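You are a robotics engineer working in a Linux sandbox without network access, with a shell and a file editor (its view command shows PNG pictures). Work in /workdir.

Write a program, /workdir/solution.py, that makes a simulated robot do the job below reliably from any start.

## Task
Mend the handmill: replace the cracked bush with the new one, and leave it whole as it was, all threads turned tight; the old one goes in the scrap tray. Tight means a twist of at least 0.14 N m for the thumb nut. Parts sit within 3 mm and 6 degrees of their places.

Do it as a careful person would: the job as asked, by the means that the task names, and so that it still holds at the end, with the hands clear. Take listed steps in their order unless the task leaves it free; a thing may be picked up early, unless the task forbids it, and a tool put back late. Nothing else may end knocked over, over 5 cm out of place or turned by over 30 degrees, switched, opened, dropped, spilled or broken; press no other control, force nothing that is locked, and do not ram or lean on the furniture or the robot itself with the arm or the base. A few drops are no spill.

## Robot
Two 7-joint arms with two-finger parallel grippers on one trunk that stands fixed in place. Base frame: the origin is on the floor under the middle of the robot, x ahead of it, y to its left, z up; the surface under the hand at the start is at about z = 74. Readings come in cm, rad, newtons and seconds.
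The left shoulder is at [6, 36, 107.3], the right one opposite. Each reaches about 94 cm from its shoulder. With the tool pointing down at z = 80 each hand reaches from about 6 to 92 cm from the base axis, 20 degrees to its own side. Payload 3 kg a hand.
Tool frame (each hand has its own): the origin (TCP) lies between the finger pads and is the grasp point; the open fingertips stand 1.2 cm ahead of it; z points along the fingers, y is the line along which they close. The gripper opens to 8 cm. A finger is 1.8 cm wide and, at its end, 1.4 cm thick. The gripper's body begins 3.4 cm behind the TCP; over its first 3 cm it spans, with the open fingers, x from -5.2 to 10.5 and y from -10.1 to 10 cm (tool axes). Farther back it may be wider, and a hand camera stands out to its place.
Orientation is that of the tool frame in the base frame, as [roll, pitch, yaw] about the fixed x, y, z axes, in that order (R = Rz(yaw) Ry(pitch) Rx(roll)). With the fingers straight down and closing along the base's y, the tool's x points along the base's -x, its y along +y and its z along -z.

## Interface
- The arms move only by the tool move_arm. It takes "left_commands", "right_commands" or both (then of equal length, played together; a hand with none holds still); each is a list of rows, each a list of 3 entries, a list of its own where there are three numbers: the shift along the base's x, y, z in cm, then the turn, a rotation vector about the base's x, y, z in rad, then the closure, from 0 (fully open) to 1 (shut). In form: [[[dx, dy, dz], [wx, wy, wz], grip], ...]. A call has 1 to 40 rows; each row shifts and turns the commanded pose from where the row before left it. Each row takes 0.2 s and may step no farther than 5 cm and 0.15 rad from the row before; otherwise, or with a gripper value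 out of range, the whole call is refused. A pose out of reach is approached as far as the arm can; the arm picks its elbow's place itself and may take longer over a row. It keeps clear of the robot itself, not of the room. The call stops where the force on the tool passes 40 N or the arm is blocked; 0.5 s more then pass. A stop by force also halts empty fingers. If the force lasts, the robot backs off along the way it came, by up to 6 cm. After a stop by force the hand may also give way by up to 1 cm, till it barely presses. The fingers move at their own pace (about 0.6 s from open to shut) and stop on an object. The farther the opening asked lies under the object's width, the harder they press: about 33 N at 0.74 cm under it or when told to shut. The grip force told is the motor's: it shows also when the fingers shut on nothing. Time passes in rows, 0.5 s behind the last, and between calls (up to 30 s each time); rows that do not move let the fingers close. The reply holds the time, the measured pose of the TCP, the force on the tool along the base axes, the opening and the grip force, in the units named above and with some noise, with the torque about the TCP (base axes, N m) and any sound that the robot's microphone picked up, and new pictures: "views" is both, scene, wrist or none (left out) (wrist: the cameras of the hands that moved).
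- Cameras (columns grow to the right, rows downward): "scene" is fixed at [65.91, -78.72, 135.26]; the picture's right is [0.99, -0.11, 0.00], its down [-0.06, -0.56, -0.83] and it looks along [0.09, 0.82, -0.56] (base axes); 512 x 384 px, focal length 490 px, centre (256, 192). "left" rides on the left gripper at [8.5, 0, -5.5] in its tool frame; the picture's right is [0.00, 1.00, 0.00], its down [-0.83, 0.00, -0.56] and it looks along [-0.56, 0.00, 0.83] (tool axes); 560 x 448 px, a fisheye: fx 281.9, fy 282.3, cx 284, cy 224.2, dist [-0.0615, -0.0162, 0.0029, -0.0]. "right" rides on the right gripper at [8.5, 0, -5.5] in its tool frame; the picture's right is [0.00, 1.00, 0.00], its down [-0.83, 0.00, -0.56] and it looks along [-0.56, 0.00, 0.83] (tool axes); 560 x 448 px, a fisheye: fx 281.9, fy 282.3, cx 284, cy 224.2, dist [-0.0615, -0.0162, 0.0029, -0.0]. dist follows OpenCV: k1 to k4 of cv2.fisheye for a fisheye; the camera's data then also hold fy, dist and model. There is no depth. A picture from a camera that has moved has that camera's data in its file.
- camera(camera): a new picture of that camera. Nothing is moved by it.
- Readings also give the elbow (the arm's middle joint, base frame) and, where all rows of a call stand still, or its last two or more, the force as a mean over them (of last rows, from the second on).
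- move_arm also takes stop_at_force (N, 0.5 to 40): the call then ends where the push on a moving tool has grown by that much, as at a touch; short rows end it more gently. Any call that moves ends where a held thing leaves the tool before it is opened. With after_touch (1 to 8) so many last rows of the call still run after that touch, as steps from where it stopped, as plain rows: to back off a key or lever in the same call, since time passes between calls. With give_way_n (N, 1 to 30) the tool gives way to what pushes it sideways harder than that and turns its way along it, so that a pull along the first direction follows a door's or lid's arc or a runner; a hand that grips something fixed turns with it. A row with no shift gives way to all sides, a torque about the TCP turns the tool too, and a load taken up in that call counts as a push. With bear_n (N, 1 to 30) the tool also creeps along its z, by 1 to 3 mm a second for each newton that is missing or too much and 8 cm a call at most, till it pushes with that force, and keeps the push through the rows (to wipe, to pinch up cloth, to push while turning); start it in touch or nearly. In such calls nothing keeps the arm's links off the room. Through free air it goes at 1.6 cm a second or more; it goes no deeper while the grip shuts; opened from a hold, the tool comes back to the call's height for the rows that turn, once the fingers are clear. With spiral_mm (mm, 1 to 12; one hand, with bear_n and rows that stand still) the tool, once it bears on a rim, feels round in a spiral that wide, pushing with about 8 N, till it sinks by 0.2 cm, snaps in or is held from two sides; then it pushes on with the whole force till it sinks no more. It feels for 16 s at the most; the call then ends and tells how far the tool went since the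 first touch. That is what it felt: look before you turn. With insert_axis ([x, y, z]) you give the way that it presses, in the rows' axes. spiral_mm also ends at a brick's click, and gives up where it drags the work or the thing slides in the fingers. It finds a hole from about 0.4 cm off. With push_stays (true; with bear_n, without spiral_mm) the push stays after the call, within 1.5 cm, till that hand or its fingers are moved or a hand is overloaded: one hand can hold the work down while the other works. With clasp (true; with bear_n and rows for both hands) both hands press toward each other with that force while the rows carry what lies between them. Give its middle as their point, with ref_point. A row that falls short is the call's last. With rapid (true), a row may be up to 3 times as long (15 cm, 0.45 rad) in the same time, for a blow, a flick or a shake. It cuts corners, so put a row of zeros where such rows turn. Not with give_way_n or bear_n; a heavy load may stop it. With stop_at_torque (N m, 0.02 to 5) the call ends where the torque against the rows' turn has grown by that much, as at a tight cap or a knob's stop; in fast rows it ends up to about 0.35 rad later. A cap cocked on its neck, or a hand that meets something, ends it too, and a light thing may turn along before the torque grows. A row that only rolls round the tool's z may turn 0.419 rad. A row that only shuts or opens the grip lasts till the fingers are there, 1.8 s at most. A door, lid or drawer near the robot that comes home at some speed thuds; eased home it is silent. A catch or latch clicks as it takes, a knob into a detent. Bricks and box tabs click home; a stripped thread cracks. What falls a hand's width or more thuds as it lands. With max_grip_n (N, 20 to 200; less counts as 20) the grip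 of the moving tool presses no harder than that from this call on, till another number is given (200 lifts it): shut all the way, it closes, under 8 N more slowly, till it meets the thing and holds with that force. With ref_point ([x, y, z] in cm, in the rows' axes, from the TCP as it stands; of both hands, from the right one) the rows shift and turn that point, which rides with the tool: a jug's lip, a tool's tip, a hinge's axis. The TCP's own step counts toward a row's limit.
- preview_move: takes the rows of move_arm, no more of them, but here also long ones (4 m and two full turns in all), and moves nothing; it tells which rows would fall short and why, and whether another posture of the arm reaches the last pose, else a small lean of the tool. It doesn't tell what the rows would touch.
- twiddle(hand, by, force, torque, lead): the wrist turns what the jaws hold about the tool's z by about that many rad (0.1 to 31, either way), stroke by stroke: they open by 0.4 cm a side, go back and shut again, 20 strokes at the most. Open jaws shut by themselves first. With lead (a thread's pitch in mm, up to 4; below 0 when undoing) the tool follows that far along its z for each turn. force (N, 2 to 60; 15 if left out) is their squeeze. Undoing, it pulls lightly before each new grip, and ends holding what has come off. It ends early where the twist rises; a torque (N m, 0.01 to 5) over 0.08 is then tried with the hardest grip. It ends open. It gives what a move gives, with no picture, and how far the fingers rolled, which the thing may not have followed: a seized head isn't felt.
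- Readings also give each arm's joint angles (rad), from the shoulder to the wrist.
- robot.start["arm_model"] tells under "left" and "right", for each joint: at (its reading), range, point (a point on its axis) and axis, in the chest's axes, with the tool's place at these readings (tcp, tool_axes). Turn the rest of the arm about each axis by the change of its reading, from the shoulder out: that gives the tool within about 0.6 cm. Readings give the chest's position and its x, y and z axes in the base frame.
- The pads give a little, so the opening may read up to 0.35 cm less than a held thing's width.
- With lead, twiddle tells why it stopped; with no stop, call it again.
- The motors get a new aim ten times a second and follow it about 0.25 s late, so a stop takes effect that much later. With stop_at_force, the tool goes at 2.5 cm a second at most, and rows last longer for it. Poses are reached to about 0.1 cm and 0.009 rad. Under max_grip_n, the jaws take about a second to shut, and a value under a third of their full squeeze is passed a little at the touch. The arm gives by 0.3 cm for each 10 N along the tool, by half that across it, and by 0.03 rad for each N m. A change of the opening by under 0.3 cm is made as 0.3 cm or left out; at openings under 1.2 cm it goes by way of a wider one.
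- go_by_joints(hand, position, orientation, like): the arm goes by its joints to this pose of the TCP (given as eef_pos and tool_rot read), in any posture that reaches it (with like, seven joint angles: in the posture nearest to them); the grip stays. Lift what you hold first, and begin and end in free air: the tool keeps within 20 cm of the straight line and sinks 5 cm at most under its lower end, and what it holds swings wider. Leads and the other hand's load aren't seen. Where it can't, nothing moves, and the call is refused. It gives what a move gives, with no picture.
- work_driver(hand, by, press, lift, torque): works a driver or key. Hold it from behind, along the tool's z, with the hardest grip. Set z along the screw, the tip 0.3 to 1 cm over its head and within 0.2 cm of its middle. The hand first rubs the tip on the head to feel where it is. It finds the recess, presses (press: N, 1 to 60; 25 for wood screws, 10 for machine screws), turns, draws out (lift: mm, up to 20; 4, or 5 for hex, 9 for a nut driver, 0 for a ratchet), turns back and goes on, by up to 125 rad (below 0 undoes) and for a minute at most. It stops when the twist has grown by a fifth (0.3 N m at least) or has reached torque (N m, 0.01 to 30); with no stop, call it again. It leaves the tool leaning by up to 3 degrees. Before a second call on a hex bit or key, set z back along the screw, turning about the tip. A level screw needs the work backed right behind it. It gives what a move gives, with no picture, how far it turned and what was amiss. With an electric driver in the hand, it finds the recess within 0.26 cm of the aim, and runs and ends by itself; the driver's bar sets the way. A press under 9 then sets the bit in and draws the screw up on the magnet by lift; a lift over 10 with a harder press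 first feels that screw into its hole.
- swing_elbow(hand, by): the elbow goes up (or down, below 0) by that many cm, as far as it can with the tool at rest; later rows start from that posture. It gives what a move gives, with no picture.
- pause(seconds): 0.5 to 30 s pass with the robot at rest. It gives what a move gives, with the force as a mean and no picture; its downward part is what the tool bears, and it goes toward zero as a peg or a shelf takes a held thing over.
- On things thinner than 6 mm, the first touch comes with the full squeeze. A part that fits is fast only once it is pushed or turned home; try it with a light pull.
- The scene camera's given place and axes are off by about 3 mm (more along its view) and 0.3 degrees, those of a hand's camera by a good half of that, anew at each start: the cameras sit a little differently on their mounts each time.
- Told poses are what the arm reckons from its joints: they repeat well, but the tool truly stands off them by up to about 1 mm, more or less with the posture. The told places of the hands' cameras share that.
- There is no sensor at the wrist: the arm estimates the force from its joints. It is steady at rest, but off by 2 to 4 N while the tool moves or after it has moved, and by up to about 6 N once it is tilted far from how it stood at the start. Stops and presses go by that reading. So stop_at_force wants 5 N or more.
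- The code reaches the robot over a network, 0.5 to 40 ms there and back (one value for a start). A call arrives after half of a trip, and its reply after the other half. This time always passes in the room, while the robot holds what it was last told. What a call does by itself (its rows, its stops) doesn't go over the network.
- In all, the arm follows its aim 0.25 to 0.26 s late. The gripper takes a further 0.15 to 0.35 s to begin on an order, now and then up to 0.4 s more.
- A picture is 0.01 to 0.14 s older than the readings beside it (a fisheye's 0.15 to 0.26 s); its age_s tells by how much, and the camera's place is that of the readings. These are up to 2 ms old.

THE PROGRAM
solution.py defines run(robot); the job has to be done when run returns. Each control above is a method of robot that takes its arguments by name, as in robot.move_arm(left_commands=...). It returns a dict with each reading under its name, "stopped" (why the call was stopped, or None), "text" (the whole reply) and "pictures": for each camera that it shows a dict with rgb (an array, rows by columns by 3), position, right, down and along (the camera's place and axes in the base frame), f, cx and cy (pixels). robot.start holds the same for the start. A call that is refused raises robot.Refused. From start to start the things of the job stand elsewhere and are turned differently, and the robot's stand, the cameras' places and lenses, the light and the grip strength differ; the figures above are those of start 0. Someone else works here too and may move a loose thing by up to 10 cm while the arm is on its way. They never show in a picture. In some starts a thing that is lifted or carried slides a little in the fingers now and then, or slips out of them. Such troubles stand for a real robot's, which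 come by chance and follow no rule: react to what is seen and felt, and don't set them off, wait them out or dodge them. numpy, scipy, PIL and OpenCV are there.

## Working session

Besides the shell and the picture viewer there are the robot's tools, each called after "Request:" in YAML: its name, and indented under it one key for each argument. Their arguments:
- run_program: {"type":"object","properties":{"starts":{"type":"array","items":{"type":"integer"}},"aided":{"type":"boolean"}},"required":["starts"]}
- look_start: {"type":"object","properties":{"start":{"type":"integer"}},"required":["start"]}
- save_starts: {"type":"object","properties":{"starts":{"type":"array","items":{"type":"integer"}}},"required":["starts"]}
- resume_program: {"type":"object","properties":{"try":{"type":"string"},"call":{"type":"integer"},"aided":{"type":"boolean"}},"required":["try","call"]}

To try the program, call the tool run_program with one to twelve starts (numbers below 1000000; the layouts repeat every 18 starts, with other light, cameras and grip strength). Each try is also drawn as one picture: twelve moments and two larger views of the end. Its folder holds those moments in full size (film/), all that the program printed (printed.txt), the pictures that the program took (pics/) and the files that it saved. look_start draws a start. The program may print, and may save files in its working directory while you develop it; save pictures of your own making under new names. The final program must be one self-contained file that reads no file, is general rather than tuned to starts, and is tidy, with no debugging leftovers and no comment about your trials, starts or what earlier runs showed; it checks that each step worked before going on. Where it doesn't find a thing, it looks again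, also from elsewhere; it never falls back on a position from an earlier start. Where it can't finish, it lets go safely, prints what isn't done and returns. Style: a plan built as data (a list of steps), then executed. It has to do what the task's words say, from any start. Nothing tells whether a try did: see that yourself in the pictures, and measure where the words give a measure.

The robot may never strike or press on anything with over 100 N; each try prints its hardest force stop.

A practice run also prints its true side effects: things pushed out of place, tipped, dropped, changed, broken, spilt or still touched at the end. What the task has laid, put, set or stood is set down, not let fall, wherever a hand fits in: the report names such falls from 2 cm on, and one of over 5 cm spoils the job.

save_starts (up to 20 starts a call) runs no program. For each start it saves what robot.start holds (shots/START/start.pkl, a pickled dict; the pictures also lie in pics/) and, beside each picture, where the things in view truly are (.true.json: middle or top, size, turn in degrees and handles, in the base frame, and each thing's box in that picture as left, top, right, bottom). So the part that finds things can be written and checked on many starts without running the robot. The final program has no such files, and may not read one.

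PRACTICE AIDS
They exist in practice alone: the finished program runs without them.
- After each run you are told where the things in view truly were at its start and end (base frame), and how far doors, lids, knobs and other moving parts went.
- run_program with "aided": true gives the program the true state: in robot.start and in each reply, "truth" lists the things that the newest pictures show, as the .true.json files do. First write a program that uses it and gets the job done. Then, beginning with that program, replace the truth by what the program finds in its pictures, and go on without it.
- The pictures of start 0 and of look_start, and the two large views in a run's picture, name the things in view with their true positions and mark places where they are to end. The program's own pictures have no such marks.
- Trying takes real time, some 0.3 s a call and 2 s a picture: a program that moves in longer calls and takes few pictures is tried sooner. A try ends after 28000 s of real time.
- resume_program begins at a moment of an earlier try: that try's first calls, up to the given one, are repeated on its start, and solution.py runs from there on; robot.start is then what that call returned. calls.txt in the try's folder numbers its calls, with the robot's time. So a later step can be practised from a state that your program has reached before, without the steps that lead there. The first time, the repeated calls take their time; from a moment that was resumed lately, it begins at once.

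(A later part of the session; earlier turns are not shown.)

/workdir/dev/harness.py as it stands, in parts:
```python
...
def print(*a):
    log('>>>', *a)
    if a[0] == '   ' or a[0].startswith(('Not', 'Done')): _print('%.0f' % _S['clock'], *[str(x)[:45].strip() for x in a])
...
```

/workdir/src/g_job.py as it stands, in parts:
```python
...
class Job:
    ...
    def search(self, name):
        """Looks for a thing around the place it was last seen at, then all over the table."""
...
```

```bash
cd /workdir && grep -h "slow_stroke" runs/014_start*/log.txt runs/013_start*/log.txt | cut -c1-200 | head -40; ls runs/014_start37/pics | head -30; cat runs/014_start37/calls.txt | head -20
```

```text
 654.1 #262 slow_stroke [2.77 2.77 2.77 2.77 2.77 2.77 2.77 2.77] [ 0.07  0.01 -0.04 -0.12 -0.05 -0.11 -0.08 -0.14] mean -0.06 force 32.0 
 673.4 #274 slow_stroke [2.79 2.83 2.83 2.77 2.79 2.83 2.83 2.77] [ 0.34 -0.02  0.07 -0.14  0.31  0.01  0.06  0.04] mean 0.08 force 32.0 
 685.0 #285 slow_stroke [3.57 3.57 3.57 3.57 3.57 3.57 3.57 3.57] [-0.18 -0.07 -0.12 -0.27 -0.14 -0.01 -0.05 -0.11] mean -0.12 force 0.2 
 605.7 #212 slow_stroke [2.77 2.77 2.77 2.77 2.77 2.77 2.77 2.77] [-0.07 -0.13 -0.06  0.04 -0.01 -0.04 -0.01 -0.03] mean -0.04 force 39.6 
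 625.4 #224 slow_stroke [2.83 2.8  2.77 2.8  2.83 2.8  2.77 2.8 ] [0.23 0.04 0.16 0.4  0.41 0.1  0.33 0.5 ] mean 0.27 force 39.6 
 637.0 #235 slow_stroke [3.58 3.58 3.58 3.58 3.58 3.58 3.58 3.58] [-0.05 -0.14 -0.08 -0.09  0.03  0.02  0.07  0.  ] mean -0.03 force 0.2 
 610.7 #235 slow_stroke [2.75 2.75 2.75 2.75 2.75 2.75 2.75 2.75] [0.07 0.   0.05 0.   0.   0.04 0.14 0.01] mean 0.04 force 36.3 
 629.9 #247 slow_stroke [2.79 2.84 2.82 2.75 2.79 2.84 2.82 2.75] [0.5  0.32 0.17 0.16 0.51 0.17 0.1  0.17] mean 0.26 force 35.8 
 641.8 #258 slow_stroke [3.56 3.56 3.56 3.56 3.56 3.56 3.56 3.56] [-0.08  0.04  0.03  0.12  0.05 -0.02  0.03  0.07] mean 0.03 force 0.1 
000_left.json
000_left.png
000_right.json
000_right.png
000_scene.json
000_scene.png
003_left.json
003_left.png
008_right.json
008_right.png
011_right.json
011_right.png
014_right.json
014_right.png
017_right.json
017_right.png
020_right.json
020_right.png
023_right.json
023_right.png
028_right.json
028_right.png
058_right.json
058_right.png
065_right.json
065_right.png
070_right.json
070_right.png
078_right.json
078_right.png
1 2.2 s move_arm
2 4.1 s move_arm
3 5.1 s move_arm
4 7.8 s move_arm
5 10.6 s move_arm
6 11.6 s move_arm
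7 19.1 s move_arm
8 20.0 s move_arm
9 24.8 s move_arm
10 25.7 s move_arm
11 33.0 s move_arm
12 34.0 s move_arm
13 41.2 s move_arm
14 42.1 s move_arm
15 47.7 s move_arm
16 48.6 s move_arm
17 52.3 s preview_move
18 58.5 s move_arm
19 59.7 s move_arm
20 60.6 s move_arm
```

```bash
cd /workdir && for s in 39 51; do echo "=== $s"; grep -v "     mv\|route" runs/014_start$s/log.txt | cut -c1-200 | awk '!seen[$0]++' | tail -n 52; done
```

```text
=== 39
  28.5 #12 spots new bush [[80.0, -29.0, 76.0], [85.0, 2.0, 76.0]] (1.7s)
  45.7 #16 spots new bush [[80.0, -29.0, 76.0], [85.0, -16.0, 76.0]] (1.7s)
  45.7 #16 identify new bush at [ 79.5 -29.   75.5] q0.78 est [ 79.85 -29.2   75.99] lean 0.3 yaw 0 | err [-0.05 -0.    0.19] tilt 0 yaw 115.0 
  45.7 #16 looks_like True 
  45.7 #16 >>> unscrew the thumb nut
  45.7 #17 wrench right [80.14 -6.75 86.25] yaw 113 slant 0 
  59.6 #20 measure bed q0.80 est [80.09 -6.75 79.6 ] lean 0.0 yaw 0 | err [ 0.09 -0.05  0.  ] tilt 0 yaw -37.0 
  59.6 #20 measure runner q0.76 est [80.05 -6.69 84.45] lean 0.0 yaw 113 | err [ 0.05  0.01 -0.05] tilt 0 yaw 113.0 
 194.2 #37 >>> lay the thumb nut aside
 200.1 #39 measure_load thumb nut q0.77 inhand [-0.15  0.03  1.53] est [58.14 -2.88 78.08] lean 0.7 yaw -111 | err [ 0.24  0.12 -0.02] tilt 1 yaw -12.0 
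 207.9 #45 measure thumb nut q0.89 est [57.94 -3.04 75.05] lean 0.0 yaw -111 | err [0.14 0.06 0.05] tilt 0 yaw -12.0 
 207.9 #45 >>> lift off the runner
 207.9 #46 transfer runner -> table: ('right', '[78.39 -2.83 87.2 ] yaw 30 slant 0', 2) 
 214.1 #49 measure tray q0.90 est [86.02 17.1  75.1 ] lean 0.0 yaw -70 | err [-0.08 -0.3   0.  ] tilt 0 yaw -70.0 
 214.1 #49 measure bed q0.69 est [80.13 -6.78 79.6 ] lean 0.0 yaw 0 | err [ 0.03 -0.08  0.  ] tilt 0 yaw -37.0 
 214.1 #49 measure runner q0.81 est [80.15 -6.74 84.45] lean 0.0 yaw 113 | err [ 0.05 -0.04 -0.05] tilt 0 yaw 113.0 
 227.1 #57 measure_load runner q0.76 inhand [ 0.52 -3.84  8.33] est [ 57.86 -22.82  83.35] lean 1.4 yaw 97 | err [0.06 0.08 0.05] tilt 2 yaw 97.0 
 227.1 #57 measure thumb nut q0.83 est [57.85 -3.08 75.05] lean 0.0 yaw -111 | err [0.05 0.02 0.05] tilt 0 yaw -12.0 
 235.2 #63 measure runner q0.84 est [ 57.91 -23.06  79.45] lean 0.0 yaw 97 | err [0.01 0.04 0.05] tilt 0 yaw 97.0 
 235.2 #63 >>> put the cracked bush in the scrap tray
 235.2 #64 transfer cracked bush -> tray: ('left', '[80.13 -6.78 82.2 ] yaw -30 slant 20 camdown', 36) (3.2s)
 259.5 #71 measure_bed left [-0.04  0.09 -0.24 -0.04 -0.04  0.01] 3 views est [80.17 -6.69 79.6 ] lean 0.0 yaw 0 | err [0.07 0.01 0.  ] tilt 0 yaw -37.0 
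 259.5 #72 transfer cracked bush -> tray: ('left', '[80.17 -6.69 82.2 ] yaw -30 slant 20 camdown', 28) (3.0s)
 268.5 #75 measure new bush q0.83 est [ 80.01 -29.2   75.8 ] lean 0.0 yaw -0 | err [ 0.11 -0.    0.  ] tilt 0 yaw 115.0 
 268.5 #75 measure bed q0.78 est [80.17 -6.72 79.6 ] lean 0.0 yaw 0 | err [ 0.07 -0.02  0.  ] tilt 0 yaw -37.0 
 282.5 #83 measure_load cracked bush q0.77 inhand [1.1  0.03 3.01] est [85.95 17.02 80.22] lean 0.7 yaw 16 | err [0.15 0.02 0.02] tilt 0 yaw -21.0 
 282.5 #83 measure tray q0.50 est [86.54 17.27 75.1 ] lean 0.0 yaw -70 | err [ 0.44 -0.13  0.  ] tilt 0 yaw -70.0 
 282.5 #83 >>>     the tray is not where it was
 286.6 #86 INJECTED drop cracked bush [78.93 19.   78.31] off axis 25.7
 286.6 #86 >>>     the cracked bush slipped out of the fingers
 294.7 #91 find_tray est [86.19 17.44 75.1 ] lean 0.0 yaw -70 | err [0.09 0.04 0.  ] tilt 0 yaw -70.0 
 304.5 #95 spots cracked bush [[82.0, 18.0, 76.0], [84.0, 2.0, 76.0], [84.0, 24.0, 76.0], [62.0, -16.0, 76.0], [123.0, -30.0, 76.0], [94.0, 30.0, 76.0], [92.0, 18.0, 76.0], [80.0, 32.0, 76.0]] (1.7s)
 316.4 #99 spots cracked bush [[82.0, 18.0, 76.0], [88.0, 1.0, 76.0], [84.0, 3.0, 76.0], [92.0, 26.0, 76.0], [84.0, 24.0, 76.0], [92.0, 18.0, 76.0], [86.0, 12.0, 76.0]] (1.7s)
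 316.4 #99 identify cracked bush at [82.5 17.5 75.9] q0.70 est [83.93 18.01 75.48] lean 87.2 yaw -163 | err [ 0.13  0.01 -0.12] tilt 90 yaw -71.0 (1.5s)
 316.4 #99 looks_like True 
 316.4 #100 transfer cracked bush -> tray: ('left', '[83.17 17.76 75.97] yaw 18 slant 5 camdown', 13) 
 328.2 #103 measure tray q0.77 est [86.16 17.39 75.1 ] lean 0.0 yaw -70 | err [ 0.06 -0.01  0.  ] tilt 0 yaw -70.0 
 330.3 #105 measure cracked bush q0.67 est [83.91 18.04 75.52] lean 89.6 yaw -176 | err [ 0.11  0.04 -0.08] tilt 90 yaw -71.0 
 339.2 #112 INJECTED drop cracked bush [86.15 18.32 79.08] off axis 25.7
 339.2 #112 >>>     the cracked bush slipped out of the fingers
 347.4 #117 spots cracked bush [[82.0, 18.0, 76.0], [90.0, -4.0, 76.0], [122.0, -31.0, 76.0], [64.0, -18.0, 76.0], [84.0, 24.0, 76.0], [96.0, 34.0, 76.0], [88.0, 30.0, 76.0]] (1.5s)
 358.5 #121 spots cracked bush [[82.0, 18.0, 76.0], [88.0, 2.0, 76.0], [92.0, 26.0, 76.0], [92.0, 18.0, 76.0], [86.0, 12.0, 76.0]] (1.7s)
 358.5 #121 identify cracked bush at [82.5 17.5 75.9] q0.71 est [84.06 17.97 75.49] lean 88.4 yaw -163 | err [ 0.16  0.07 -0.11] tilt 90 yaw -71.0 (2.0s)
 358.5 #121 looks_like True 
 358.5 #122 transfer cracked bush -> tray: ('left', '[83.3  17.71 75.97] yaw 18 slant 2 camdown', 9) 
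 370.6 #125 measure tray q0.83 est [86.14 17.43 75.1 ] lean 0.0 yaw -70 | err [0.04 0.03 0.  ] tilt 0 yaw -70.0 
 372.7 #127 measure cracked bush q0.78 est [84.08 18.01 75.5 ] lean 88.5 yaw -163 | err [ 0.18  0.11 -0.1 ] tilt 90 yaw -71.0 
 381.9 #134 measure_load cracked bush q0.78 inhand [-2.55  0.07  0.63] est [85.43 19.45 79.67] lean 90.9 yaw -14 | err [ 0.13  0.05 -0.03] tilt 88 yaw -98.0 
 381.9 #134 measure tray q0.68 est [86.52 17.28 75.1 ] lean 0.0 yaw -70 | err [ 0.42 -0.02  0.  ] tilt 0 yaw -70.0 
 389.3 #140 >>>     the cracked bush does not come to rest
 389.3 #140 >>>     there is no place to set the cracked bush down
 400.8 #145 >>> Not done: put the cracked bush in the scrap tray; put the new bush on the spindle; put the runner back; put the thumb nut back and turn it tight; take the hands away
=== 51
 409.6 #120 transfer cracked bush -> tray: ('left', '[71.34 12.2  77.6 ] yaw -24 slant 0', 0) 
 420.1 #123 measure tray q0.78 est [71.48 14.06 75.1 ] lean 0.0 yaw 95 | err [-0.32 -0.04  0.  ] tilt 0 yaw -85.0 
 422.2 #125 measure cracked bush q0.93 est [71.31 12.19 76.2 ] lean 0.0 yaw 0 | err [-0.09 -0.01  0.  ] tilt 0 yaw -108.0 
 430.2 #131 measure_load cracked bush q0.90 inhand [-0.08 -0.04  3.31] est [71.63 14.01 80.09] lean 0.4 yaw 6 | err [-0.07 -0.09 -0.11] tilt 0 yaw -102.0 
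 430.2 #131 measure tray q0.70 est [71.71 14.04 75.1 ] lean 0.0 yaw 95 | err [-0.09 -0.06  0.  ] tilt 0 yaw -85.0 
 437.2 #137 >>>     the cracked bush does not come to rest
 440.3 #139 measure_load cracked bush q0.96 inhand [ 0.02 -0.02  3.12] est [71.64 14.01 80.35] lean 1.1 yaw 6 | err [-0.06  0.01 -0.05] tilt 1 yaw -98.0 
 440.3 #139 measure tray q0.66 est [71.69 14.06 75.1 ] lean 0.0 yaw 95 | err [-0.11 -0.04  0.  ] tilt 0 yaw -85.0 
 450.9 #147 measure cracked bush q0.94 est [71.57 14.02 76.2 ] lean 0.0 yaw 7 | err [-0.13  0.02  0.  ] tilt 0 yaw -97.0 
 450.9 #147 >>> put the new bush on the spindle
 450.9 #148 transfer new bush -> spindle: ('right', '[ 60.05 -13.29  77.2 ] yaw 26 slant 4 camdown', 6) 
 461.4 #152 measure bed q0.63 est [ 82.92 -12.13  79.6 ] lean 0.0 yaw 0 | err [0.02 0.07 0.  ] tilt 0 yaw -123.0 
 461.4 #152 measure thumb nut q0.81 est [ 68.01 -28.99  75.05] lean 0.0 yaw -51 | err [0.11 0.11 0.05] tilt 0 yaw -38.0 
 463.4 #154 measure new bush q0.68 est [ 60.05 -13.28  75.8 ] lean 0.0 yaw -0 | err [0.05 0.12 0.  ] tilt 0 yaw 45.0 
 473.3 #160 measure_load new bush q0.94 inhand [0.16 0.01 3.14] est [ 82.93 -12.08  88.87] lean 1.7 yaw -8 | err [ 0.13  0.12 -0.03] tilt 1 yaw 41.0 
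 473.3 #160 measure bed q0.66 est [ 82.96 -12.15  79.6 ] lean 0.0 yaw 0 | err [0.06 0.05 0.  ] tilt 0 yaw -123.0 
 483.0 #165 measure_load new bush q0.92 inhand [0.11 0.05 3.19] est [ 83.01 -12.07  80.81] lean 0.4 yaw -8 | err [0.11 0.13 0.01] tilt 0 yaw 41.0 
 486.4 #168 measure new bush q0.88 est [ 82.98 -12.08  80.8 ] lean 0.0 yaw -9 | err [0.08 0.12 0.  ] tilt 0 yaw 41.0 
 486.4 #168 >>> put the runner back
 486.4 #169 transfer runner -> spindle: ('right', '[ 78.22 -34.8   82.2 ] yaw 49 slant 16', 29) (2.1s)
 493.2 #172 measure thumb nut q0.82 est [ 67.93 -29.07  75.05] lean 0.0 yaw -51 | err [0.03 0.03 0.05] tilt 0 yaw -38.0 
 493.2 #172 measure runner q0.07 est [ 77.9  -31.26  79.45] lean 0.0 yaw -96 | err [3.8  7.84 0.05] tilt 0 yaw -97.0 
 493.2 #172 >>>     the runner is not where it was
 505.3 #177 spots runner [[74.0, -39.0, 79.0], [74.0, -44.0, 79.0], [88.0, -21.0, 79.0]] (1.2s)
 518.9 #181 spots runner [[74.0, -39.0, 79.0], [88.0, -22.0, 79.0], [48.0, -58.0, 79.0]] (1.4s)
 518.9 #181 turn_runner q0.78 est [ 74.18 -39.09  79.36] lean 0.6 yaw -97 | err [ 0.08  0.01 -0.04] tilt 0 yaw -97.0 
 518.9 #181 identify runner at [ 73.5 -39.   78.8] q0.78 est [ 74.18 -39.09  79.36] lean 0.6 yaw -97 | err [ 0.08  0.01 -0.04] tilt 0 yaw -97.0 
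 518.9 #181 looks_like True 
 518.9 #182 transfer runner -> spindle: ('right', '[ 73.68 -43.32  82.2 ] yaw 58 slant 16', 31) (1.5s)
 527.6 #185 measure thumb nut q0.88 est [ 67.92 -29.04  75.05] lean 0.0 yaw -51 | err [0.02 0.06 0.05] tilt 0 yaw -38.0 
 527.6 #185 measure runner q0.77 est [ 74.14 -39.15  79.45] lean 0.0 yaw -98 | err [ 0.04 -0.05  0.05] tilt 0 yaw -97.0 
 538.9 #191 measure_load runner q0.53 inhand [-5.88  1.81  6.52] est [ 83.04 -12.2   92.75] lean 1.0 yaw 28 | err [-0.16 -0.1   0.65] tilt 4 yaw 28.0 
 538.9 #191 measure bed q0.57 est [ 83.03 -12.17  79.6 ] lean 0.0 yaw 0 | err [0.13 0.03 0.  ] tilt 0 yaw -123.0 
 548.0 #198 measure_load runner q0.60 inhand [-6.21  1.9   5.79] est [ 83.14 -12.2   88.04] lean 6.1 yaw 29 | err [-0.06  0.    0.94] tilt 1 yaw 28.0 
 555.2 #206 measure_load runner q0.63 inhand [-6.38  1.83  5.37] est [ 82.85 -12.23  85.66] lean 1.1 yaw 26 | err [-0.05  0.07  0.96] tilt 3 yaw 26.0 
 558.0 #208 measure_load runner q0.60 inhand [-6.55  1.76  6.27] est [ 83.23 -12.25  84.36] lean 1.5 yaw 28 | err [ 0.23 -0.05 -0.14] tilt 0 yaw 26.0 
 563.4 #211 measure runner q0.74 est [ 83.15 -12.23  84.45] lean 0.0 yaw 26 | err [ 0.15  0.07 -0.05] tilt 0 yaw 26.0 
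 563.4 #211 >>> put the thumb nut back and turn it tight
 563.4 #212 transfer thumb nut -> spindle: ('right', '[ 67.98 -29.04  75.55] yaw 6 slant 4 camdown', 6) 
 574.8 #217 measure thumb nut q0.86 est [ 67.98 -29.03  75.05] lean 0.0 yaw -51 | err [0.08 0.07 0.05] tilt 0 yaw -38.0 
 586.6 #225 INJECTED drop thumb nut [ 78.86 -16.78  85.6 ] off axis 6.2
 586.6 #225 >>>     the thumb nut slipped out of the fingers
 596.1 #230 spots thumb nut [[80.0, -18.0, 80.0], [74.0, 14.0, 76.0], [92.0, -17.0, 76.0]] (1.5s)
 608.9 #234 spots thumb nut [[80.0, -18.0, 80.0], [74.0, 12.0, 76.0], [92.0, -20.0, 76.0], [86.0, -18.0, 80.0], [77.0, -34.0, 76.0]] (2.1s)
 608.9 #234 identify thumb nut at [ 80.5 -18.   79.7] q0.83 est [ 79.97 -18.29  79.48] lean 40.5 yaw -104 | err [ 0.07  0.11 -0.02] tilt 39 yaw -97.0 (8.4s)
 608.9 #234 looks_like True 
 608.9 #234 transfer thumb nut -> table: None (1.2s)
 608.9 #234 >>>     no hand can take the thumb nut
 608.9 #234 transfer thumb nut -> table: None (1.0s)
 608.9 #234 transfer thumb nut -> table: None (1.1s)
 608.9 #234 transfer thumb nut -> table: None 
 633.3 #237 >>> Not done: put the thumb nut back and turn it tight; take the hands away
```

```bash
cd /workdir && grep -n "measure runner\|INJECTED" runs/014_start51/log.txt | cut -c1-170 | head -12; echo; awk '$2>="#131" && $2<="#147" && length($2)==4' runs/014_start51/log.txt | cut -c1-230; echo;  awk '$2>="#134" && $2<="#145" && length($2)==4' runs/014_start39/log.txt | cut -c1-230
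```

```text
43:  54.7 #20 measure runner q0.76 est [ 82.97 -12.14  84.45] lean 0.0 yaw 27 | err [ 0.07  0.06 -0.05] tilt 0 yaw 27.0 
91: 279.1 #60 measure runner q0.74 est [ 83.02 -12.17  84.45] lean 0.0 yaw 27 | err [ 0.12  0.03 -0.05] tilt 0 yaw 27.0 
101: 294.6 #68 INJECTED drop runner [ 78.91 -32.35  81.22] off axis 20.6
137: 340.6 #89 INJECTED drop cracked bush [81.12 -8.09 86.43] off axis 4.5
171: 383.5 #110 INJECTED drop cracked bush [71.69 12.15 78.4 ] off axis 26.8
269: 493.2 #172 measure runner q0.07 est [ 77.9  -31.26  79.45] lean 0.0 yaw -96 | err [3.8  7.84 0.05] tilt 0 yaw -97.0 
295: 527.6 #185 measure runner q0.77 est [ 74.14 -39.15  79.45] lean 0.0 yaw -98 | err [ 0.04 -0.05  0.05] tilt 0 yaw -97.0 
328: 563.4 #211 measure runner q0.74 est [ 83.15 -12.23  84.45] lean 0.0 yaw 26 | err [ 0.15  0.07 -0.05] tilt 0 yaw 26.0 
347: 586.6 #225 INJECTED drop thumb nut [ 78.86 -16.78  85.6 ] off axis 6.2

 430.2 #131      mv l 2 {'views': 'wrist'} [71.58, 14.07, 81.6] F [0.5, 0.3, -0.6] Tz -0.01 gap 2.4  
 430.2 #131 measure_load cracked bush q0.90 inhand [-0.08 -0.04  3.31] est [71.63 14.01 80.09] lean 0.4 yaw 6 | err [-0.07 -0.09 -0.11] tilt 0 yaw -102.0 
 430.2 #131 measure tray q0.70 est [71.71 14.04 75.1 ] lean 0.0 yaw 95 | err [-0.09 -0.06  0.  ] tilt 0 yaw -85.0 
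 431.1 #132      mv l 1  [71.71, 14.0, 81.59] F [0.4, 0.0, 1.1] Tz 0.0 gap 2.4  
 432.6 #133      mv l 5 {'stop_at_force': 7.0} [71.67, 14.04, 79.17] F [0.1, 0.0, 2.1] Tz 0.15 gap 2.4  
 434.7 #134      mv l 8 {'stop_at_force': 7.0} [71.72, 14.02, 77.62] F [-2.3, 0.4, 7.0] Tz 0.26 gap 2.4  
 435.6 #135      mv l 2 {'stop_at_force': 7.0} [71.74, 14.01, 77.62] F [-3.5, -0.2, 11.9] Tz 0.26 gap 2.4  
 436.5 #136      mv l 2 {'stop_at_force': 7.0} [71.79, 14.0, 77.56] F [-3.3, 1.6, 16.5] Tz 0.19 gap 2.4  
 437.2 #137      mv l 1 {'stop_at_force': 7.0} [71.85, 13.95, 77.41] F [-2.0, 1.1, 17.5] Tz 0.22 gap 2.4  
 437.2 #137 >>>     the cracked bush does not come to rest
 437.2 #137 route left to [71.65 14.11 81.71] yaw -18 slant 0 top 81.7 
 439.4 #138      mv l 8  [71.65, 14.03, 81.68] F [0.3, -0.5, 0.9] Tz 0.05 gap 2.37  
 440.3 #139      mv l 2 {'views': 'wrist'} [71.65, 14.03, 81.67] F [0.4, -0.5, 0.9] Tz 0.07 gap 2.37  
 440.3 #139 measure_load cracked bush q0.96 inhand [ 0.02 -0.02  3.12] est [71.64 14.01 80.35] lean 1.1 yaw 6 | err [-0.06  0.01 -0.05] tilt 1 yaw -98.0 
 440.3 #139 measure tray q0.66 est [71.69 14.06 75.1 ] lean 0.0 yaw 95 | err [-0.11 -0.04  0.  ] tilt 0 yaw -85.0 
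 441.4 #140      mv l 1  [71.67, 14.06, 81.66] F [0.2, 0.5, 1.2] Tz -0.09 gap 2.37  
 443.1 #141      mv l 6 {'stop_at_force': 7.0} [71.7, 14.08, 79.07] F [0.9, 0.8, 0.9] Tz 0.14 gap 2.37  
 445.2 #142      mv l 8 {'stop_at_force': 7.0} [71.74, 14.03, 77.41] F [-1.3, 1.2, 5.1] Tz 0.04 gap 2.37  
 446.1 #143      mv l 2 {'stop_at_force': 7.0} [71.8, 13.99, 77.42] F [-0.9, 1.7, 9.0] Tz 0.02 gap 2.37  
 447.4 #144      mv l 2 {'stop_at_force': 7.0} [71.81, 13.98, 77.42] F [0.5, 1.5, 1.6] Tz -0.01 gap 2.37 stopped in row 2 (left hand): the force on the tool changed by as much as was asked; the commanded p 
 448.5 #145      mv l 1  [71.67, 14.02, 77.39] F [-0.3, 0.5, 1.0] Tz 0.02 gap 3.78  
 450.0 #146      mv l 5  [71.66, 14.02, 83.88] F [0.3, 0.5, -1.4] Tz 0.03 gap 3.78  
 450.9 #147      mv l 2 {'views': 'wrist'} [71.67, 14.01, 83.87] F [0.3, 0.7, -1.0] Tz 0.03 gap 3.78  
 450.9 #147 measure cracked bush q0.94 est [71.57 14.02 76.2 ] lean 0.0 yaw 7 | err [-0.13  0.02  0.  ] tilt 0 yaw -97.0 
 450.9 #147 >>> put the new bush on the spindle

 381.9 #134      mv l 2 {'views': 'wrist'} [84.64, 19.54, 80.15] F [0.4, 0.4, -1.5] Tz 0.06 gap 2.26  
 381.9 #134 measure_load cracked bush q0.78 inhand [-2.55  0.07  0.63] est [85.43 19.45 79.67] lean 90.9 yaw -14 | err [ 0.13  0.05 -0.03] tilt 88 yaw -98.0 
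 381.9 #134 measure tray q0.68 est [86.52 17.28 75.1 ] lean 0.0 yaw -70 | err [ 0.42 -0.02  0.  ] tilt 0 yaw -70.0 
 382.7 #135      mv l 1  [84.96, 19.3, 80.2] F [-0.5, 0.4, -0.2] Tz 0.07 gap 2.26  
 384.4 #136      mv l 6 {'stop_at_force': 7.0} [84.99, 19.26, 77.65] F [-0.9, -0.6, -0.7] Tz 0.2 gap 2.26  
 386.6 #137      mv l 8 {'stop_at_force': 7.0} [84.99, 19.28, 76.02] F [-2.5, 1.5, 4.6] Tz 0.31 gap 2.26  
 387.5 #138      mv l 2 {'stop_at_force': 7.0} [85.11, 19.24, 76.02] F [-4.2, 1.5, 8.6] Tz 0.34 gap 2.26  
 388.4 #139      mv l 2 {'stop_at_force': 7.0} [85.15, 19.23, 76.02] F [-4.5, 1.3, 12.6] Tz 0.34 gap 2.26  
 389.3 #140      mv l 2 {'stop_at_force': 7.0} [85.23, 19.23, 76.0] F [-6.7, 0.9, 15.3] Tz 0.38 gap 2.26  
 389.3 #140 >>>     the cracked bush does not come to rest
 389.3 #140 >>>     there is no place to set the cracked bush down
 389.3 #140 >>>     there is no place to set the cracked bush down
 389.3 #140 >>>     there is no place to set the cracked bush down
 389.3 #140 >>>     there is no place to set the cracked bush down
 389.3 #140 >>>     there is no place to set the cracked bush down
 391.4 #141      mv l 1  [85.24, 19.22, 76.01] F [-1.4, 0.8, -0.3] Tz 0.34 gap 3.76  
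 391.4 #141 route left to [ 40.  44. 108.] yaw 0 slant 0 top 108.0 
 396.5 #142      mv l 22  [39.96, 44.04, 107.95] F [-1.1, 0.3, -2.2] Tz 0.16 gap 3.76  
 398.1 #143      mv l 1  [39.98, 44.03, 107.95] F [-1.1, 0.3, -2.4] Tz 0.13 gap 7.96  
 398.1 #143 route right to [ 40. -44. 108.] yaw 0 slant 0 top 108.0 
 399.7 #144      mv r 5  [39.95, -44.06, 107.96] F [0.2, -0.1, 0.2] Tz 0.08 gap 3.46  
 400.8 #145      mv r 1  [39.95, -44.06, 107.96] F [0.2, -0.1, 0.2] Tz 0.07 gap 8.0  
 400.8 #145 >>> Not done: put the cracked bush in the scrap tray; put the new bush on the spindle; put the runner back; put the thumb nut back and turn it tight; take the hands away
```

```bash
cd /workdir && for s in 43 47; do echo "=== $s"; grep -v "     mv\|route\|measure_load\| measure \|preview" runs/014_start$s/log.txt | cut -c1-200 | awk '!seen[$0]++' | head -n 42 | tail -n 30; done; grep preview runs/014_start47/log.txt | cut -c1-220 | tail -3
```

```text
=== 43
 198.3 #42 INJECTED drop thumb nut [ 72.92 -11.64  85.37] off axis 6.9
 198.3 #42 >>>     the thumb nut slipped out of the fingers
 207.8 #47 spots thumb nut [[74.0, -10.0, 85.0], [78.0, -20.0, 76.0], [64.0, -34.0, 76.0]] (1.9s)
 221.3 #51 spots thumb nut [[76.0, -10.0, 85.0], [84.0, -12.0, 76.0], [75.0, -16.0, 76.0], [85.0, 10.0, 76.0]] (1.9s)
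 221.3 #51 identify thumb nut at [75.5 -9.5 84.7] q0.86 est [74.22 -9.7  84.26] lean 0.5 yaw 0 | err [0.02 0.   0.06] tilt 0 yaw -27.0 (4.3s)
 221.3 #51 looks_like True 
 221.3 #52 transfer thumb nut -> table: ('right', '[74.21 -9.7  84.75] yaw 15 slant 0', 0) (1.2s)
 257.3 #69 >>> lift off the runner
 257.3 #70 transfer runner -> table: ('right', '[80.56 -4.17 87.2 ] yaw 0 slant 4 camdown', 20) 
 285.8 #87 >>> put the cracked bush in the scrap tray
 285.8 #97 transfer cracked bush -> tray: None (7.1s)
 285.8 #98 transfer cracked bush -> middle: ('right', '[76.7  -5.86 82.2 ] yaw 30 slant 0', 0) 
 314.9 #112 INJECTED drop cracked bush [61.99 -9.01 78.01] off axis 15.1
 314.9 #112 >>>     the cracked bush slipped out of the fingers
 323.8 #117 spots cracked bush [[66.0, -8.0, 76.0], [92.0, 14.0, 76.0], [76.0, -16.0, 76.0], [58.0, 9.0, 80.0], [65.0, -23.0, 76.0], [58.0, -31.0, 76.0], [62.0, -36.0, 76.0]] (1.6s)
 337.3 #121 spots cracked bush [[64.0, -2.0, 76.0], [72.0, -14.0, 76.0], [65.0, 8.0, 76.0], [60.0, 7.0, 76.0], [68.0, -24.0, 76.0], [82.0, 9.0, 76.0]] (1.8s)
 337.3 #121 identify cracked bush at [65.5 -8.5 75.5] q0.15 est [66.54 -7.03 75.83] lean 0.7 yaw -0 | err [ 3.04 -5.03  0.03] tilt 0 yaw -129.0 
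 359.2 #126 spots cracked bush [[80.0, 14.0, 76.0], [84.0, 14.0, 76.0], [94.0, 10.0, 76.0], [94.0, 22.0, 76.0], [110.0, -64.0, 76.0], [83.0, 2.0, 76.0], [87.0, -4.0, 76.0], [86.0, -7.0, 76.0]] (1.7s)
 359.2 #126 identify cracked bush at [94.5  9.5 75.5] q0.35 est [95.24 11.16 75.86] lean 83.8 yaw -59 | err [31.74 13.16  0.06] tilt 0 yaw -129.0 (1.2s)
 379.4 #131 spots cracked bush [[64.0, -2.0, 76.0], [65.0, 7.0, 76.0], [77.0, -16.0, 76.0], [84.0, -14.0, 76.0], [74.0, -28.0, 76.0], [78.0, -20.0, 76.0], [90.0, -20.0, 76.0]] (1.7s)
 379.4 #131 identify cracked bush at [ 77.  -15.5  75.5] q0.37 est [ 77.64 -14.16  79.88] lean 87.0 yaw 123 | err [ 14.14 -12.16   4.08] tilt 0 yaw -129.0 (1.7s)
 393.4 #135 spots cracked bush [[64.0, -2.0, 76.0], [74.0, -16.0, 76.0], [60.0, 6.0, 76.0], [64.0, -22.0, 76.0], [62.0, -28.0, 76.0]] (1.5s)
 393.4 #135 identify cracked bush at [61.98 -9.05 75.5 ] q0.08 est [63.72 -9.07 75.76] lean 1.2 yaw -0 | err [ 0.22 -7.07 -0.04] tilt 0 yaw -129.0 
 410.0 #141 spots cracked bush [[64.0, -2.0, 76.0], [59.0, 7.0, 76.0], [58.0, 11.0, 80.0], [65.0, 8.0, 76.0], [70.0, -12.0, 76.0], [80.0, -16.0, 76.0]] (1.5s)
 421.6 #145 spots cracked bush [[64.0, -2.0, 76.0], [66.0, -22.0, 76.0], [64.0, 8.0, 76.0], [58.0, 8.0, 80.0]] (1.8s)
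 421.6 #145 identify cracked bush at [63.5 -2.  75.5] q0.90 est [63.47 -2.03 75.83] lean 0.3 yaw -0 | err [-0.03 -0.03  0.03] tilt 0 yaw -129.0 
 421.6 #145 looks_like True 
 421.6 #155 transfer cracked bush -> tray: None (7.8s)
 421.6 #157 transfer cracked bush -> middle: ('right', '[63.47 -2.02 77.2 ] yaw 26 slant 0', 0) 
 458.6 #184 transfer cracked bush -> tray: None (6.4s)
=== 47
 198.1 #43 INJECTED drop thumb nut [60. 11. 77.] off axis 22.2
 198.1 #43 >>>     the thumb nut slipped out of the fingers
 207.6 #48 spots thumb nut [[60.0, 11.0, 76.0], [76.0, 8.0, 76.0], [72.0, 16.0, 76.0], [67.0, -12.0, 76.0], [62.0, -11.0, 76.0]] (2.1s)
 221.0 #52 spots thumb nut [[60.0, 11.0, 76.0], [62.0, -4.0, 76.0], [72.0, 16.0, 76.0], [73.0, 6.0, 76.0]] (1.9s)
 221.0 #52 identify thumb nut at [60.  11.  75.5] q0.78 est [60.2  11.04 75.12] lean 1.4 yaw 0 | err [0.1  0.04 0.12] tilt 0 yaw -34.0 (1.9s)
 221.0 #52 looks_like True 
 221.0 #52 >>> lift off the runner
 221.0 #53 transfer runner -> table: ('right', '[75.95 -1.76 87.2 ] yaw -15 slant 0', 2) 
 242.8 #64 INJECTED drop runner [74.87 -8.18 87.34] off axis 2.5
 242.8 #64 >>>     the runner slipped out of the fingers
 252.6 #69 spots runner [[74.0, -4.0, 79.0], [80.0, -6.0, 79.0], [82.0, 18.0, 79.0], [82.0, 10.0, 79.0]] (1.8s)
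 269.6 #74 spots runner [[78.0, -6.0, 79.0], [74.0, -4.0, 79.0], [82.0, 18.0, 79.0], [72.0, -8.0, 79.0], [80.0, 2.0, 79.0], [82.0, 11.0, 79.0]] (1.7s)
 269.6 #74 turn_runner q0.66 est [74.48 -5.72 84.4 ] lean 1.5 yaw 71 | err [-0.02 -0.02 -0.1 ] tilt 0 yaw 71.0 
 269.6 #74 identify runner at [77.5 -6.  79. ] q0.66 est [74.48 -5.72 84.4 ] lean 1.5 yaw 71 | err [-0.02 -0.02 -0.1 ] tilt 0 yaw 71.0 (3.7s)
 269.6 #74 looks_like True 
 269.6 #84 transfer runner -> table: None (1.0s)
 269.6 #94 transfer runner -> middle: None (1.5s)
 269.6 #104 transfer runner -> table: None (1.3s)
 269.6 #104 >>>     no hand can take the runner
 269.6 #114 transfer runner -> table: None (1.3s)
 269.6 #124 transfer runner -> middle: None (1.5s)
 269.6 #134 transfer runner -> table: None (1.3s)
 269.6 #134 >>>     no hand can take the runner
 269.6 #144 transfer runner -> table: None (1.1s)
 269.6 #154 transfer runner -> middle: None (1.4s)
 269.6 #164 transfer runner -> table: None (1.3s)
 269.6 #164 >>>     no hand can take the runner
 269.6 #174 transfer runner -> table: None 
 269.6 #184 transfer runner -> middle: None (1.2s)
 269.6 #194 transfer runner -> table: None (1.2s)
 269.6 #282      preview right hand would fall short: row 2, 3, 4 (row 2: the arm would meet the other arm; short by 5.7 cm and 0.07 rad; another posture of the arm reaches the last pos
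 269.6 #283      preview right hand would fall short: row 2, 3, 4 (row 2: the arm would meet the other arm; short by 6.0 cm and 0.017 rad; another posture of the arm reaches the last po
 269.6 #284      preview right hand would fall short: row 2, 3, 4 (row 2: the arm would meet the other arm; short by 6.0 cm and 0.052 rad; another posture of the arm reaches the last po
```

```bash
cd /workdir && ls runs/ | tr '\n' ' '; ls runs/014_start36; echo; grep -c "slipped" runs/013_start*/log.txt runs/012*/log.txt; for s in 36 37 38 39 40 43 44 47 48 49 51 52; do echo "$s slipped $(grep -c 'slipped' runs/014_start$s/log.txt) injected $(grep -c INJECTED runs/014_start$s/log.txt) moved $(grep -c 'not where' runs/014_start$s/log.txt)"; done; grep -h " identify " runs/01[234]_start*/log.txt | python3 -c "
import sys,re,numpy as np
T=[];F=[]
for l in sys.stdin:
    m=re.search(r'identify (.*) at .* q([\d.]+) .*err \[(.*?)\]',l)
    if not m: continue
    e=np.linalg.norm(np.array(m.group(3).split(),float))
    (T if e<0.8 else F).append((float(m.group(2)),m.group(1)[:3]))
print('true',sorted(T)[:25],len(T)); print('false',sorted(F)[::-1][:25],len(F))"
```

```text
002_start10 003_start4 004_start8 005_start8 006_start8 007_start8 008_start8 009_start8 010_start15 010_start3 011_start18 011_start19 011_start20 011_start21 011_start23 011_start24 011_start27 011_start28 011_start32 011_start33 011_start34 011_start35 012_start8 013_start19 013_start21 013_start23 013_start34 014_start36 014_start37 014_start38 014_start39 014_start40 014_start43 014_start44 014_start47 014_start48 014_start49 014_start51 014_start52 calls.txt
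film
film.png
log.txt
pics
printed.txt
rec.pkl
solution.py

runs/013_start19/log.txt:1
runs/013_start21/log.txt:0
runs/013_start23/log.txt:0
runs/013_start34/log.txt:3
36 slipped 7 injected 7 moved 0
37 slipped 1 injected 1 moved 0
38 slipped 2 injected 2 moved 0
39 slipped 2 injected 2 moved 1
40 slipped 3 injected 3 moved 0
43 slipped 3 injected 3 moved 0
44 slipped 3 injected 3 moved 0
47 slipped 2 injected 2 moved 0
48 slipped 1 injected 1 moved 0
49 slipped 5 injected 4 moved 0
51 slipped 4 injected 4 moved 1
52 slipped 3 injected 3 moved 0
true [(0.51, 'run'), (0.6, 'run'), (0.62, 'cra'), (0.62, 'thu'), (0.66, 'new'), (0.66, 'run'), (0.67, 'new'), (0.68, 'new'), (0.68, 'thu'), (0.7, 'cra'), (0.7, 'new'), (0.7, 'new'), (0.7, 'thu'), (0.71, 'cra'), (0.71, 'new'), (0.72, 'thu'), (0.73, 'new'), (0.74, 'new'), (0.74, 'new'), (0.75, 'new'), (0.76, 'new'), (0.76, 'new'), (0.77, 'cra'), (0.78, 'cra'), (0.78, 'new')] 56
false [(0.69, 'thu'), (0.52, 'new'), (0.37, 'cra'), (0.36, 'new'), (0.35, 'cra'), (0.3, 'run'), (0.28, 'new'), (0.21, 'run'), (0.15, 'cra'), (0.08, 'cra')] 10grep: runs/012*/log.txt: No such file or directory
```

```bash
cd /workdir && for s in 48 38 49; do echo "=== $s"; grep -v "     mv\|route\|measure_load\| measure \|preview" runs/014_start$s/log.txt | cut -c1-200 | awk '!seen[$0]++' | head -n 44 | tail -n +9; done; cat runs/014_start39/pics/003_left.json; grep -n "" runs/014_start39/calls.txt | sed -n 35,42p
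```

```text
=== 48
  48.6 #16 identify new bush at [ 58.5 -18.5  75.5] q0.80 est [ 58.94 -18.51  75.85] lean 0.5 yaw 0 | err [0.04 0.09 0.05] tilt 0 yaw 97.0 (1.1s)
  48.6 #16 looks_like True 
  48.6 #16 >>> unscrew the thumb nut
  48.6 #17 wrench right [78.04 -6.5  86.25] yaw 33 slant 0 
 189.2 #37 >>> lay the thumb nut aside
 193.2 #40 INJECTED drop thumb nut [76.23 -5.13 89.32] off axis 2.2
 193.2 #40 >>>     the thumb nut slipped out of the fingers
 202.9 #45 spots thumb nut [[80.0, -18.0, 76.0], [88.0, 8.0, 76.0]] (1.6s)
 219.0 #49 spots thumb nut [[86.0, -12.0, 76.0], [80.0, -16.0, 76.0], [78.0, -28.0, 76.0]] (1.5s)
 219.0 #49 identify thumb nut at [ 79.5 -16.   75.5] q0.69 est [ 78.37 -14.88  75.36] lean 54.7 yaw 75 | err [-54.03  -4.38  73.86] tilt 90 yaw -152.0 (3.4s)
 219.0 #49 looks_like True 
 219.0 #49 transfer thumb nut -> table: None (2.4s)
 219.0 #49 transfer thumb nut -> middle: None (2.4s)
 219.0 #49 >>>     no hand can take the thumb nut
 219.0 #49 transfer thumb nut -> table: None (1.9s)
 219.0 #49 transfer thumb nut -> middle: None (2.2s)
 219.0 #49 transfer thumb nut -> table: None (2.3s)
 219.0 #49 transfer thumb nut -> middle: None (2.5s)
 219.0 #49 transfer thumb nut -> table: None (2.6s)
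 219.0 #49 transfer thumb nut -> middle: None (2.8s)
 219.0 #49 transfer thumb nut -> table: None (2.2s)
 219.0 #49 transfer thumb nut -> middle: None (2.7s)
 219.0 #49 transfer thumb nut -> table: None (2.8s)
 219.0 #49 transfer thumb nut -> table: None (2.7s)
 219.0 #49 transfer thumb nut -> table: None (1.8s)
 219.0 #49 transfer thumb nut -> middle: None (2.6s)
 219.0 #49 transfer thumb nut -> table: None (2.9s)
 254.8 #51 >>> Not done: lay the thumb nut aside; lift off the runner; put the cracked bush in the scrap tray; put the new bush on the spindle; put the runner back; put the thumb nut back and turn it 
=== 38
  60.9 #17 looks_like True 
  60.9 #17 >>> unscrew the thumb nut
  60.9 #18 wrench right [ 70.13 -18.7   86.25] yaw 31 slant 0 
 199.2 #38 >>> lay the thumb nut aside
 211.4 #46 >>> lift off the runner
 211.4 #47 transfer runner -> table: ('right', '[ 73.66 -16.48  87.2 ] yaw -60 slant 0', 3) 
 229.7 #58 INJECTED drop runner [ 68.78 -20.89  87.38] off axis 2.6
 229.7 #58 >>>     the runner slipped out of the fingers
 240.2 #63 spots runner [[72.0, -21.0, 79.0], [68.0, -18.0, 79.0], [66.0, 12.0, 79.0], [78.0, -11.0, 79.0]] (1.8s)
 253.8 #67 spots runner [[68.0, -18.0, 79.0], [66.0, 12.0, 79.0], [66.0, -8.0, 79.0], [73.0, -14.0, 79.0], [70.0, 8.0, 79.0], [71.0, -41.0, 79.0]] (1.9s)
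 253.8 #67 turn_runner q0.83 est [ 69.44 -20.12  84.45] lean 0.4 yaw 65 | err [ 0.04 -0.12  0.05] tilt 1 yaw 64.0 
 253.8 #67 identify runner at [ 72. -21.  79.] q0.83 est [ 69.44 -20.12  84.45] lean 0.4 yaw 65 | err [ 0.04 -0.12  0.05] tilt 1 yaw 64.0 (4.4s)
 253.8 #67 looks_like True 
 253.8 #68 transfer runner -> table: ('right', '[ 71.25 -16.35  87.23] yaw -20 slant 0', 2) 
 289.2 #84 >>> put the cracked bush in the scrap tray
 289.2 #85 transfer cracked bush -> tray: ('right', '[ 70.11 -18.7   82.2 ] yaw 15 slant 0', 0) 
 317.6 #102 >>> put the new bush on the spindle
 317.6 #103 transfer new bush -> spindle: ('right', '[ 88.53 -11.37  77.2 ] yaw -176 slant 28', 33) (1.1s)
 342.2 #117 INJECTED drop new bush [ 74.94 -16.82  85.22] off axis 5.2
 342.2 #117 >>>     the new bush slipped out of the fingers
 352.5 #122 spots new bush [[70.0, 8.0, 76.0], [94.0, -8.0, 76.0], [62.0, -36.0, 76.0], [77.0, -12.0, 76.0], [126.0, 18.0, 76.0], [78.0, -26.0, 76.0]] (1.9s)
 365.3 #126 spots new bush [[92.0, -6.0, 76.0], [68.0, 2.0, 76.0], [70.0, -8.0, 76.0], [75.0, -10.0, 76.0], [56.0, -32.0, 76.0]] (1.5s)
 365.3 #126 identify new bush at [70.   8.  75.9] q0.28 est [70.03  9.11 75.63] lean 89.2 yaw 180 | err [-25.97  15.81   0.43] tilt 90 yaw 118.0 
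 379.5 #130 spots new bush [[115.0, 24.0, 76.0], [96.0, -7.0, 76.0], [78.0, -12.0, 76.0], [80.0, -6.0, 76.0], [81.0, -21.0, 76.0]] (1.7s)
 379.5 #130 identify new bush at [95.5 -7.  75.5] q0.79 est [96.19 -6.78 75.13] lean 89.8 yaw 29 | err [ 0.19 -0.08 -0.07] tilt 90 yaw 118.0 
 379.5 #130 looks_like True 
 379.5 #130 transfer new bush -> table: None 
 379.5 #130 >>>     no hand can take the new bush
 390.4 #132 >>> Not done: put the new bush on the spindle; put the runner back; put the thumb nut back and turn it tight; take the hands away
=== 49
  47.0 #16 looks_like True 
  47.0 #16 >>> unscrew the thumb nut
  47.0 #17 wrench right [ 72.33 -15.57  86.25] yaw 68 slant 0 
 188.7 #37 >>> lay the thumb nut aside
 193.0 #40 INJECTED drop thumb nut [ 71.75 -14.63  90.09] off axis 1.1
 193.0 #40 >>>     the thumb nut slipped out of the fingers
 203.5 #45 spots thumb nut [[72.0, -17.0, 85.0], [62.0, -37.0, 76.0], [78.0, -25.0, 76.0], [82.0, -13.0, 76.0], [70.0, -26.0, 76.0]] (1.4s)
 216.3 #49 spots thumb nut [[72.0, -18.0, 85.0], [69.0, -26.0, 76.0], [66.0, -30.0, 76.0], [78.0, -26.0, 76.0], [70.0, -37.0, 76.0], [73.0, -2.0, 76.0], [84.0, -10.0, 76.0], [59.0, -36.0, 76.0]] (1.5s
 216.3 #49 identify thumb nut at [ 72.5 -18.   84.7] q0.68 est [ 72.24 -15.51  85.77] lean 5.8 yaw 0 | err [-0.06  0.09  0.07] tilt 0 yaw 22.0 (2.7s)
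 216.3 #49 looks_like True 
 216.3 #50 transfer thumb nut -> table: ('right', '[ 72.14 -15.51  86.25] yaw 29 slant 0', 0) 
 239.6 #61 INJECTED drop thumb nut [64.83 -4.39 86.77] off axis 13.4
 239.6 #61 >>>     the thumb nut slipped out of the fingers
 248.9 #66 spots thumb nut [[66.0, -5.0, 76.0], [60.0, -23.0, 76.0], [80.0, -2.0, 76.0], [74.0, 6.0, 76.0], [66.0, -25.0, 76.0], [78.0, -7.0, 76.0], [85.0, 8.0, 76.0], [54.0, -27.0, 76.0]] (1.4s)
 262.2 #70 spots thumb nut [[68.0, -6.0, 76.0], [77.0, -3.0, 76.0], [74.0, -8.0, 80.0], [84.0, 8.0, 76.0], [62.0, -20.0, 76.0], [64.0, -28.0, 76.0]] (1.9s)
 262.2 #70 identify thumb nut at [67.5 -6.5 75.5] q0.62 est [66.32 -5.08 75.36] lean 49.7 yaw 90 | err [0.02 0.02 0.06] tilt 48 yaw 24.0 (4.9s)
 262.2 #70 looks_like True 
 262.2 #71 transfer thumb nut -> table: ('right', '[66.28 -4.8  76.2 ] yaw 97 slant 20', 28) (1.2s)
 297.7 #91 >>> lift off the runner
 297.7 #92 transfer runner -> table: ('right', '[ 73.86 -11.59  87.2 ] yaw -15 slant 0', 3) 
 324.9 #108 >>> put the cracked bush in the scrap tray
 324.9 #109 transfer cracked bush -> tray: ('right', '[ 72.32 -15.51  82.2 ] yaw 15 slant 20', 20) (2.9s)
 349.0 #120 INJECTED drop cracked bush [78.77  0.64 80.15] off axis 17.4
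 349.0 #120 >>>     the cracked bush slipped out of the fingers
 360.3 #125 spots cracked bush [[79.0, -1.0, 76.0], [80.0, -10.0, 76.0], [70.0, -6.0, 76.0], [76.0, -42.0, 76.0], [82.0, 13.0, 76.0], [65.0, -8.0, 76.0], [86.0, 5.0, 76.0]] (1.6s)
 370.8 #129 spots cracked bush [[78.0, -1.0, 76.0], [69.0, -6.0, 76.0], [74.0, 4.0, 76.0], [73.0, -40.0, 76.0], [79.0, -42.0, 76.0]] (1.5s)
 370.8 #129 identify cracked bush at [78.5 -1.  75.5] q0.84 est [78.08 -1.07 75.88] lean 0.3 yaw -0 | err [-0.02  0.13  0.08] tilt 0 yaw 36.0 (1.2s)
 370.8 #129 looks_like True 
 370.8 #139 transfer cracked bush -> tray: None (1.2s)
 370.8 #140 transfer cracked bush -> middle: ('right', '[78.08 -1.07 77.2 ] yaw -14 slant 4 camdown', 7) 
 403.6 #170 transfer cracked bush -> tray: None 
 403.6 #172 transfer cracked bush -> middle: ('right', '[55.96 16.91 77.2 ] yaw 54 slant 0', 0) 
 425.9 #198 transfer cracked bush -> tray: None (1.1s)
 425.9 #199 transfer cracked bush -> middle: ('right', '[55.97 16.93 77.2 ] yaw 47 slant 0', 0) 
 441.8 #210 INJECTED drop cracked bush [55.99 17.   78.01] off axis 36.3
 441.8 #210 >>>     the cracked bush slipped out of the fingers
{"position": [47.57, 21.96, 116.49], "right": [-0.0004, 1.0, 0.0015], "down": [0.8262, -0.0004, 0.5633], "along": [0.5633, 0.0014, -0.8262], "f": 281.9, "cx": 284.0, "cy": 224.2, "fy": 282.3, "dist": [-0.0615, -0.0162, 0.0029, -0.0], "model": "fisheye", "age_s": 0.213}35:35 191.1 s move_arm
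36:36 192.2 s move_arm
37:37 194.2 s move_arm
38:38 199.2 s move_arm
39:39 200.1 s move_arm
40:40 200.8 s move_arm
41:41 201.9 s move_arm
42:42 204.4 s move_arm
```

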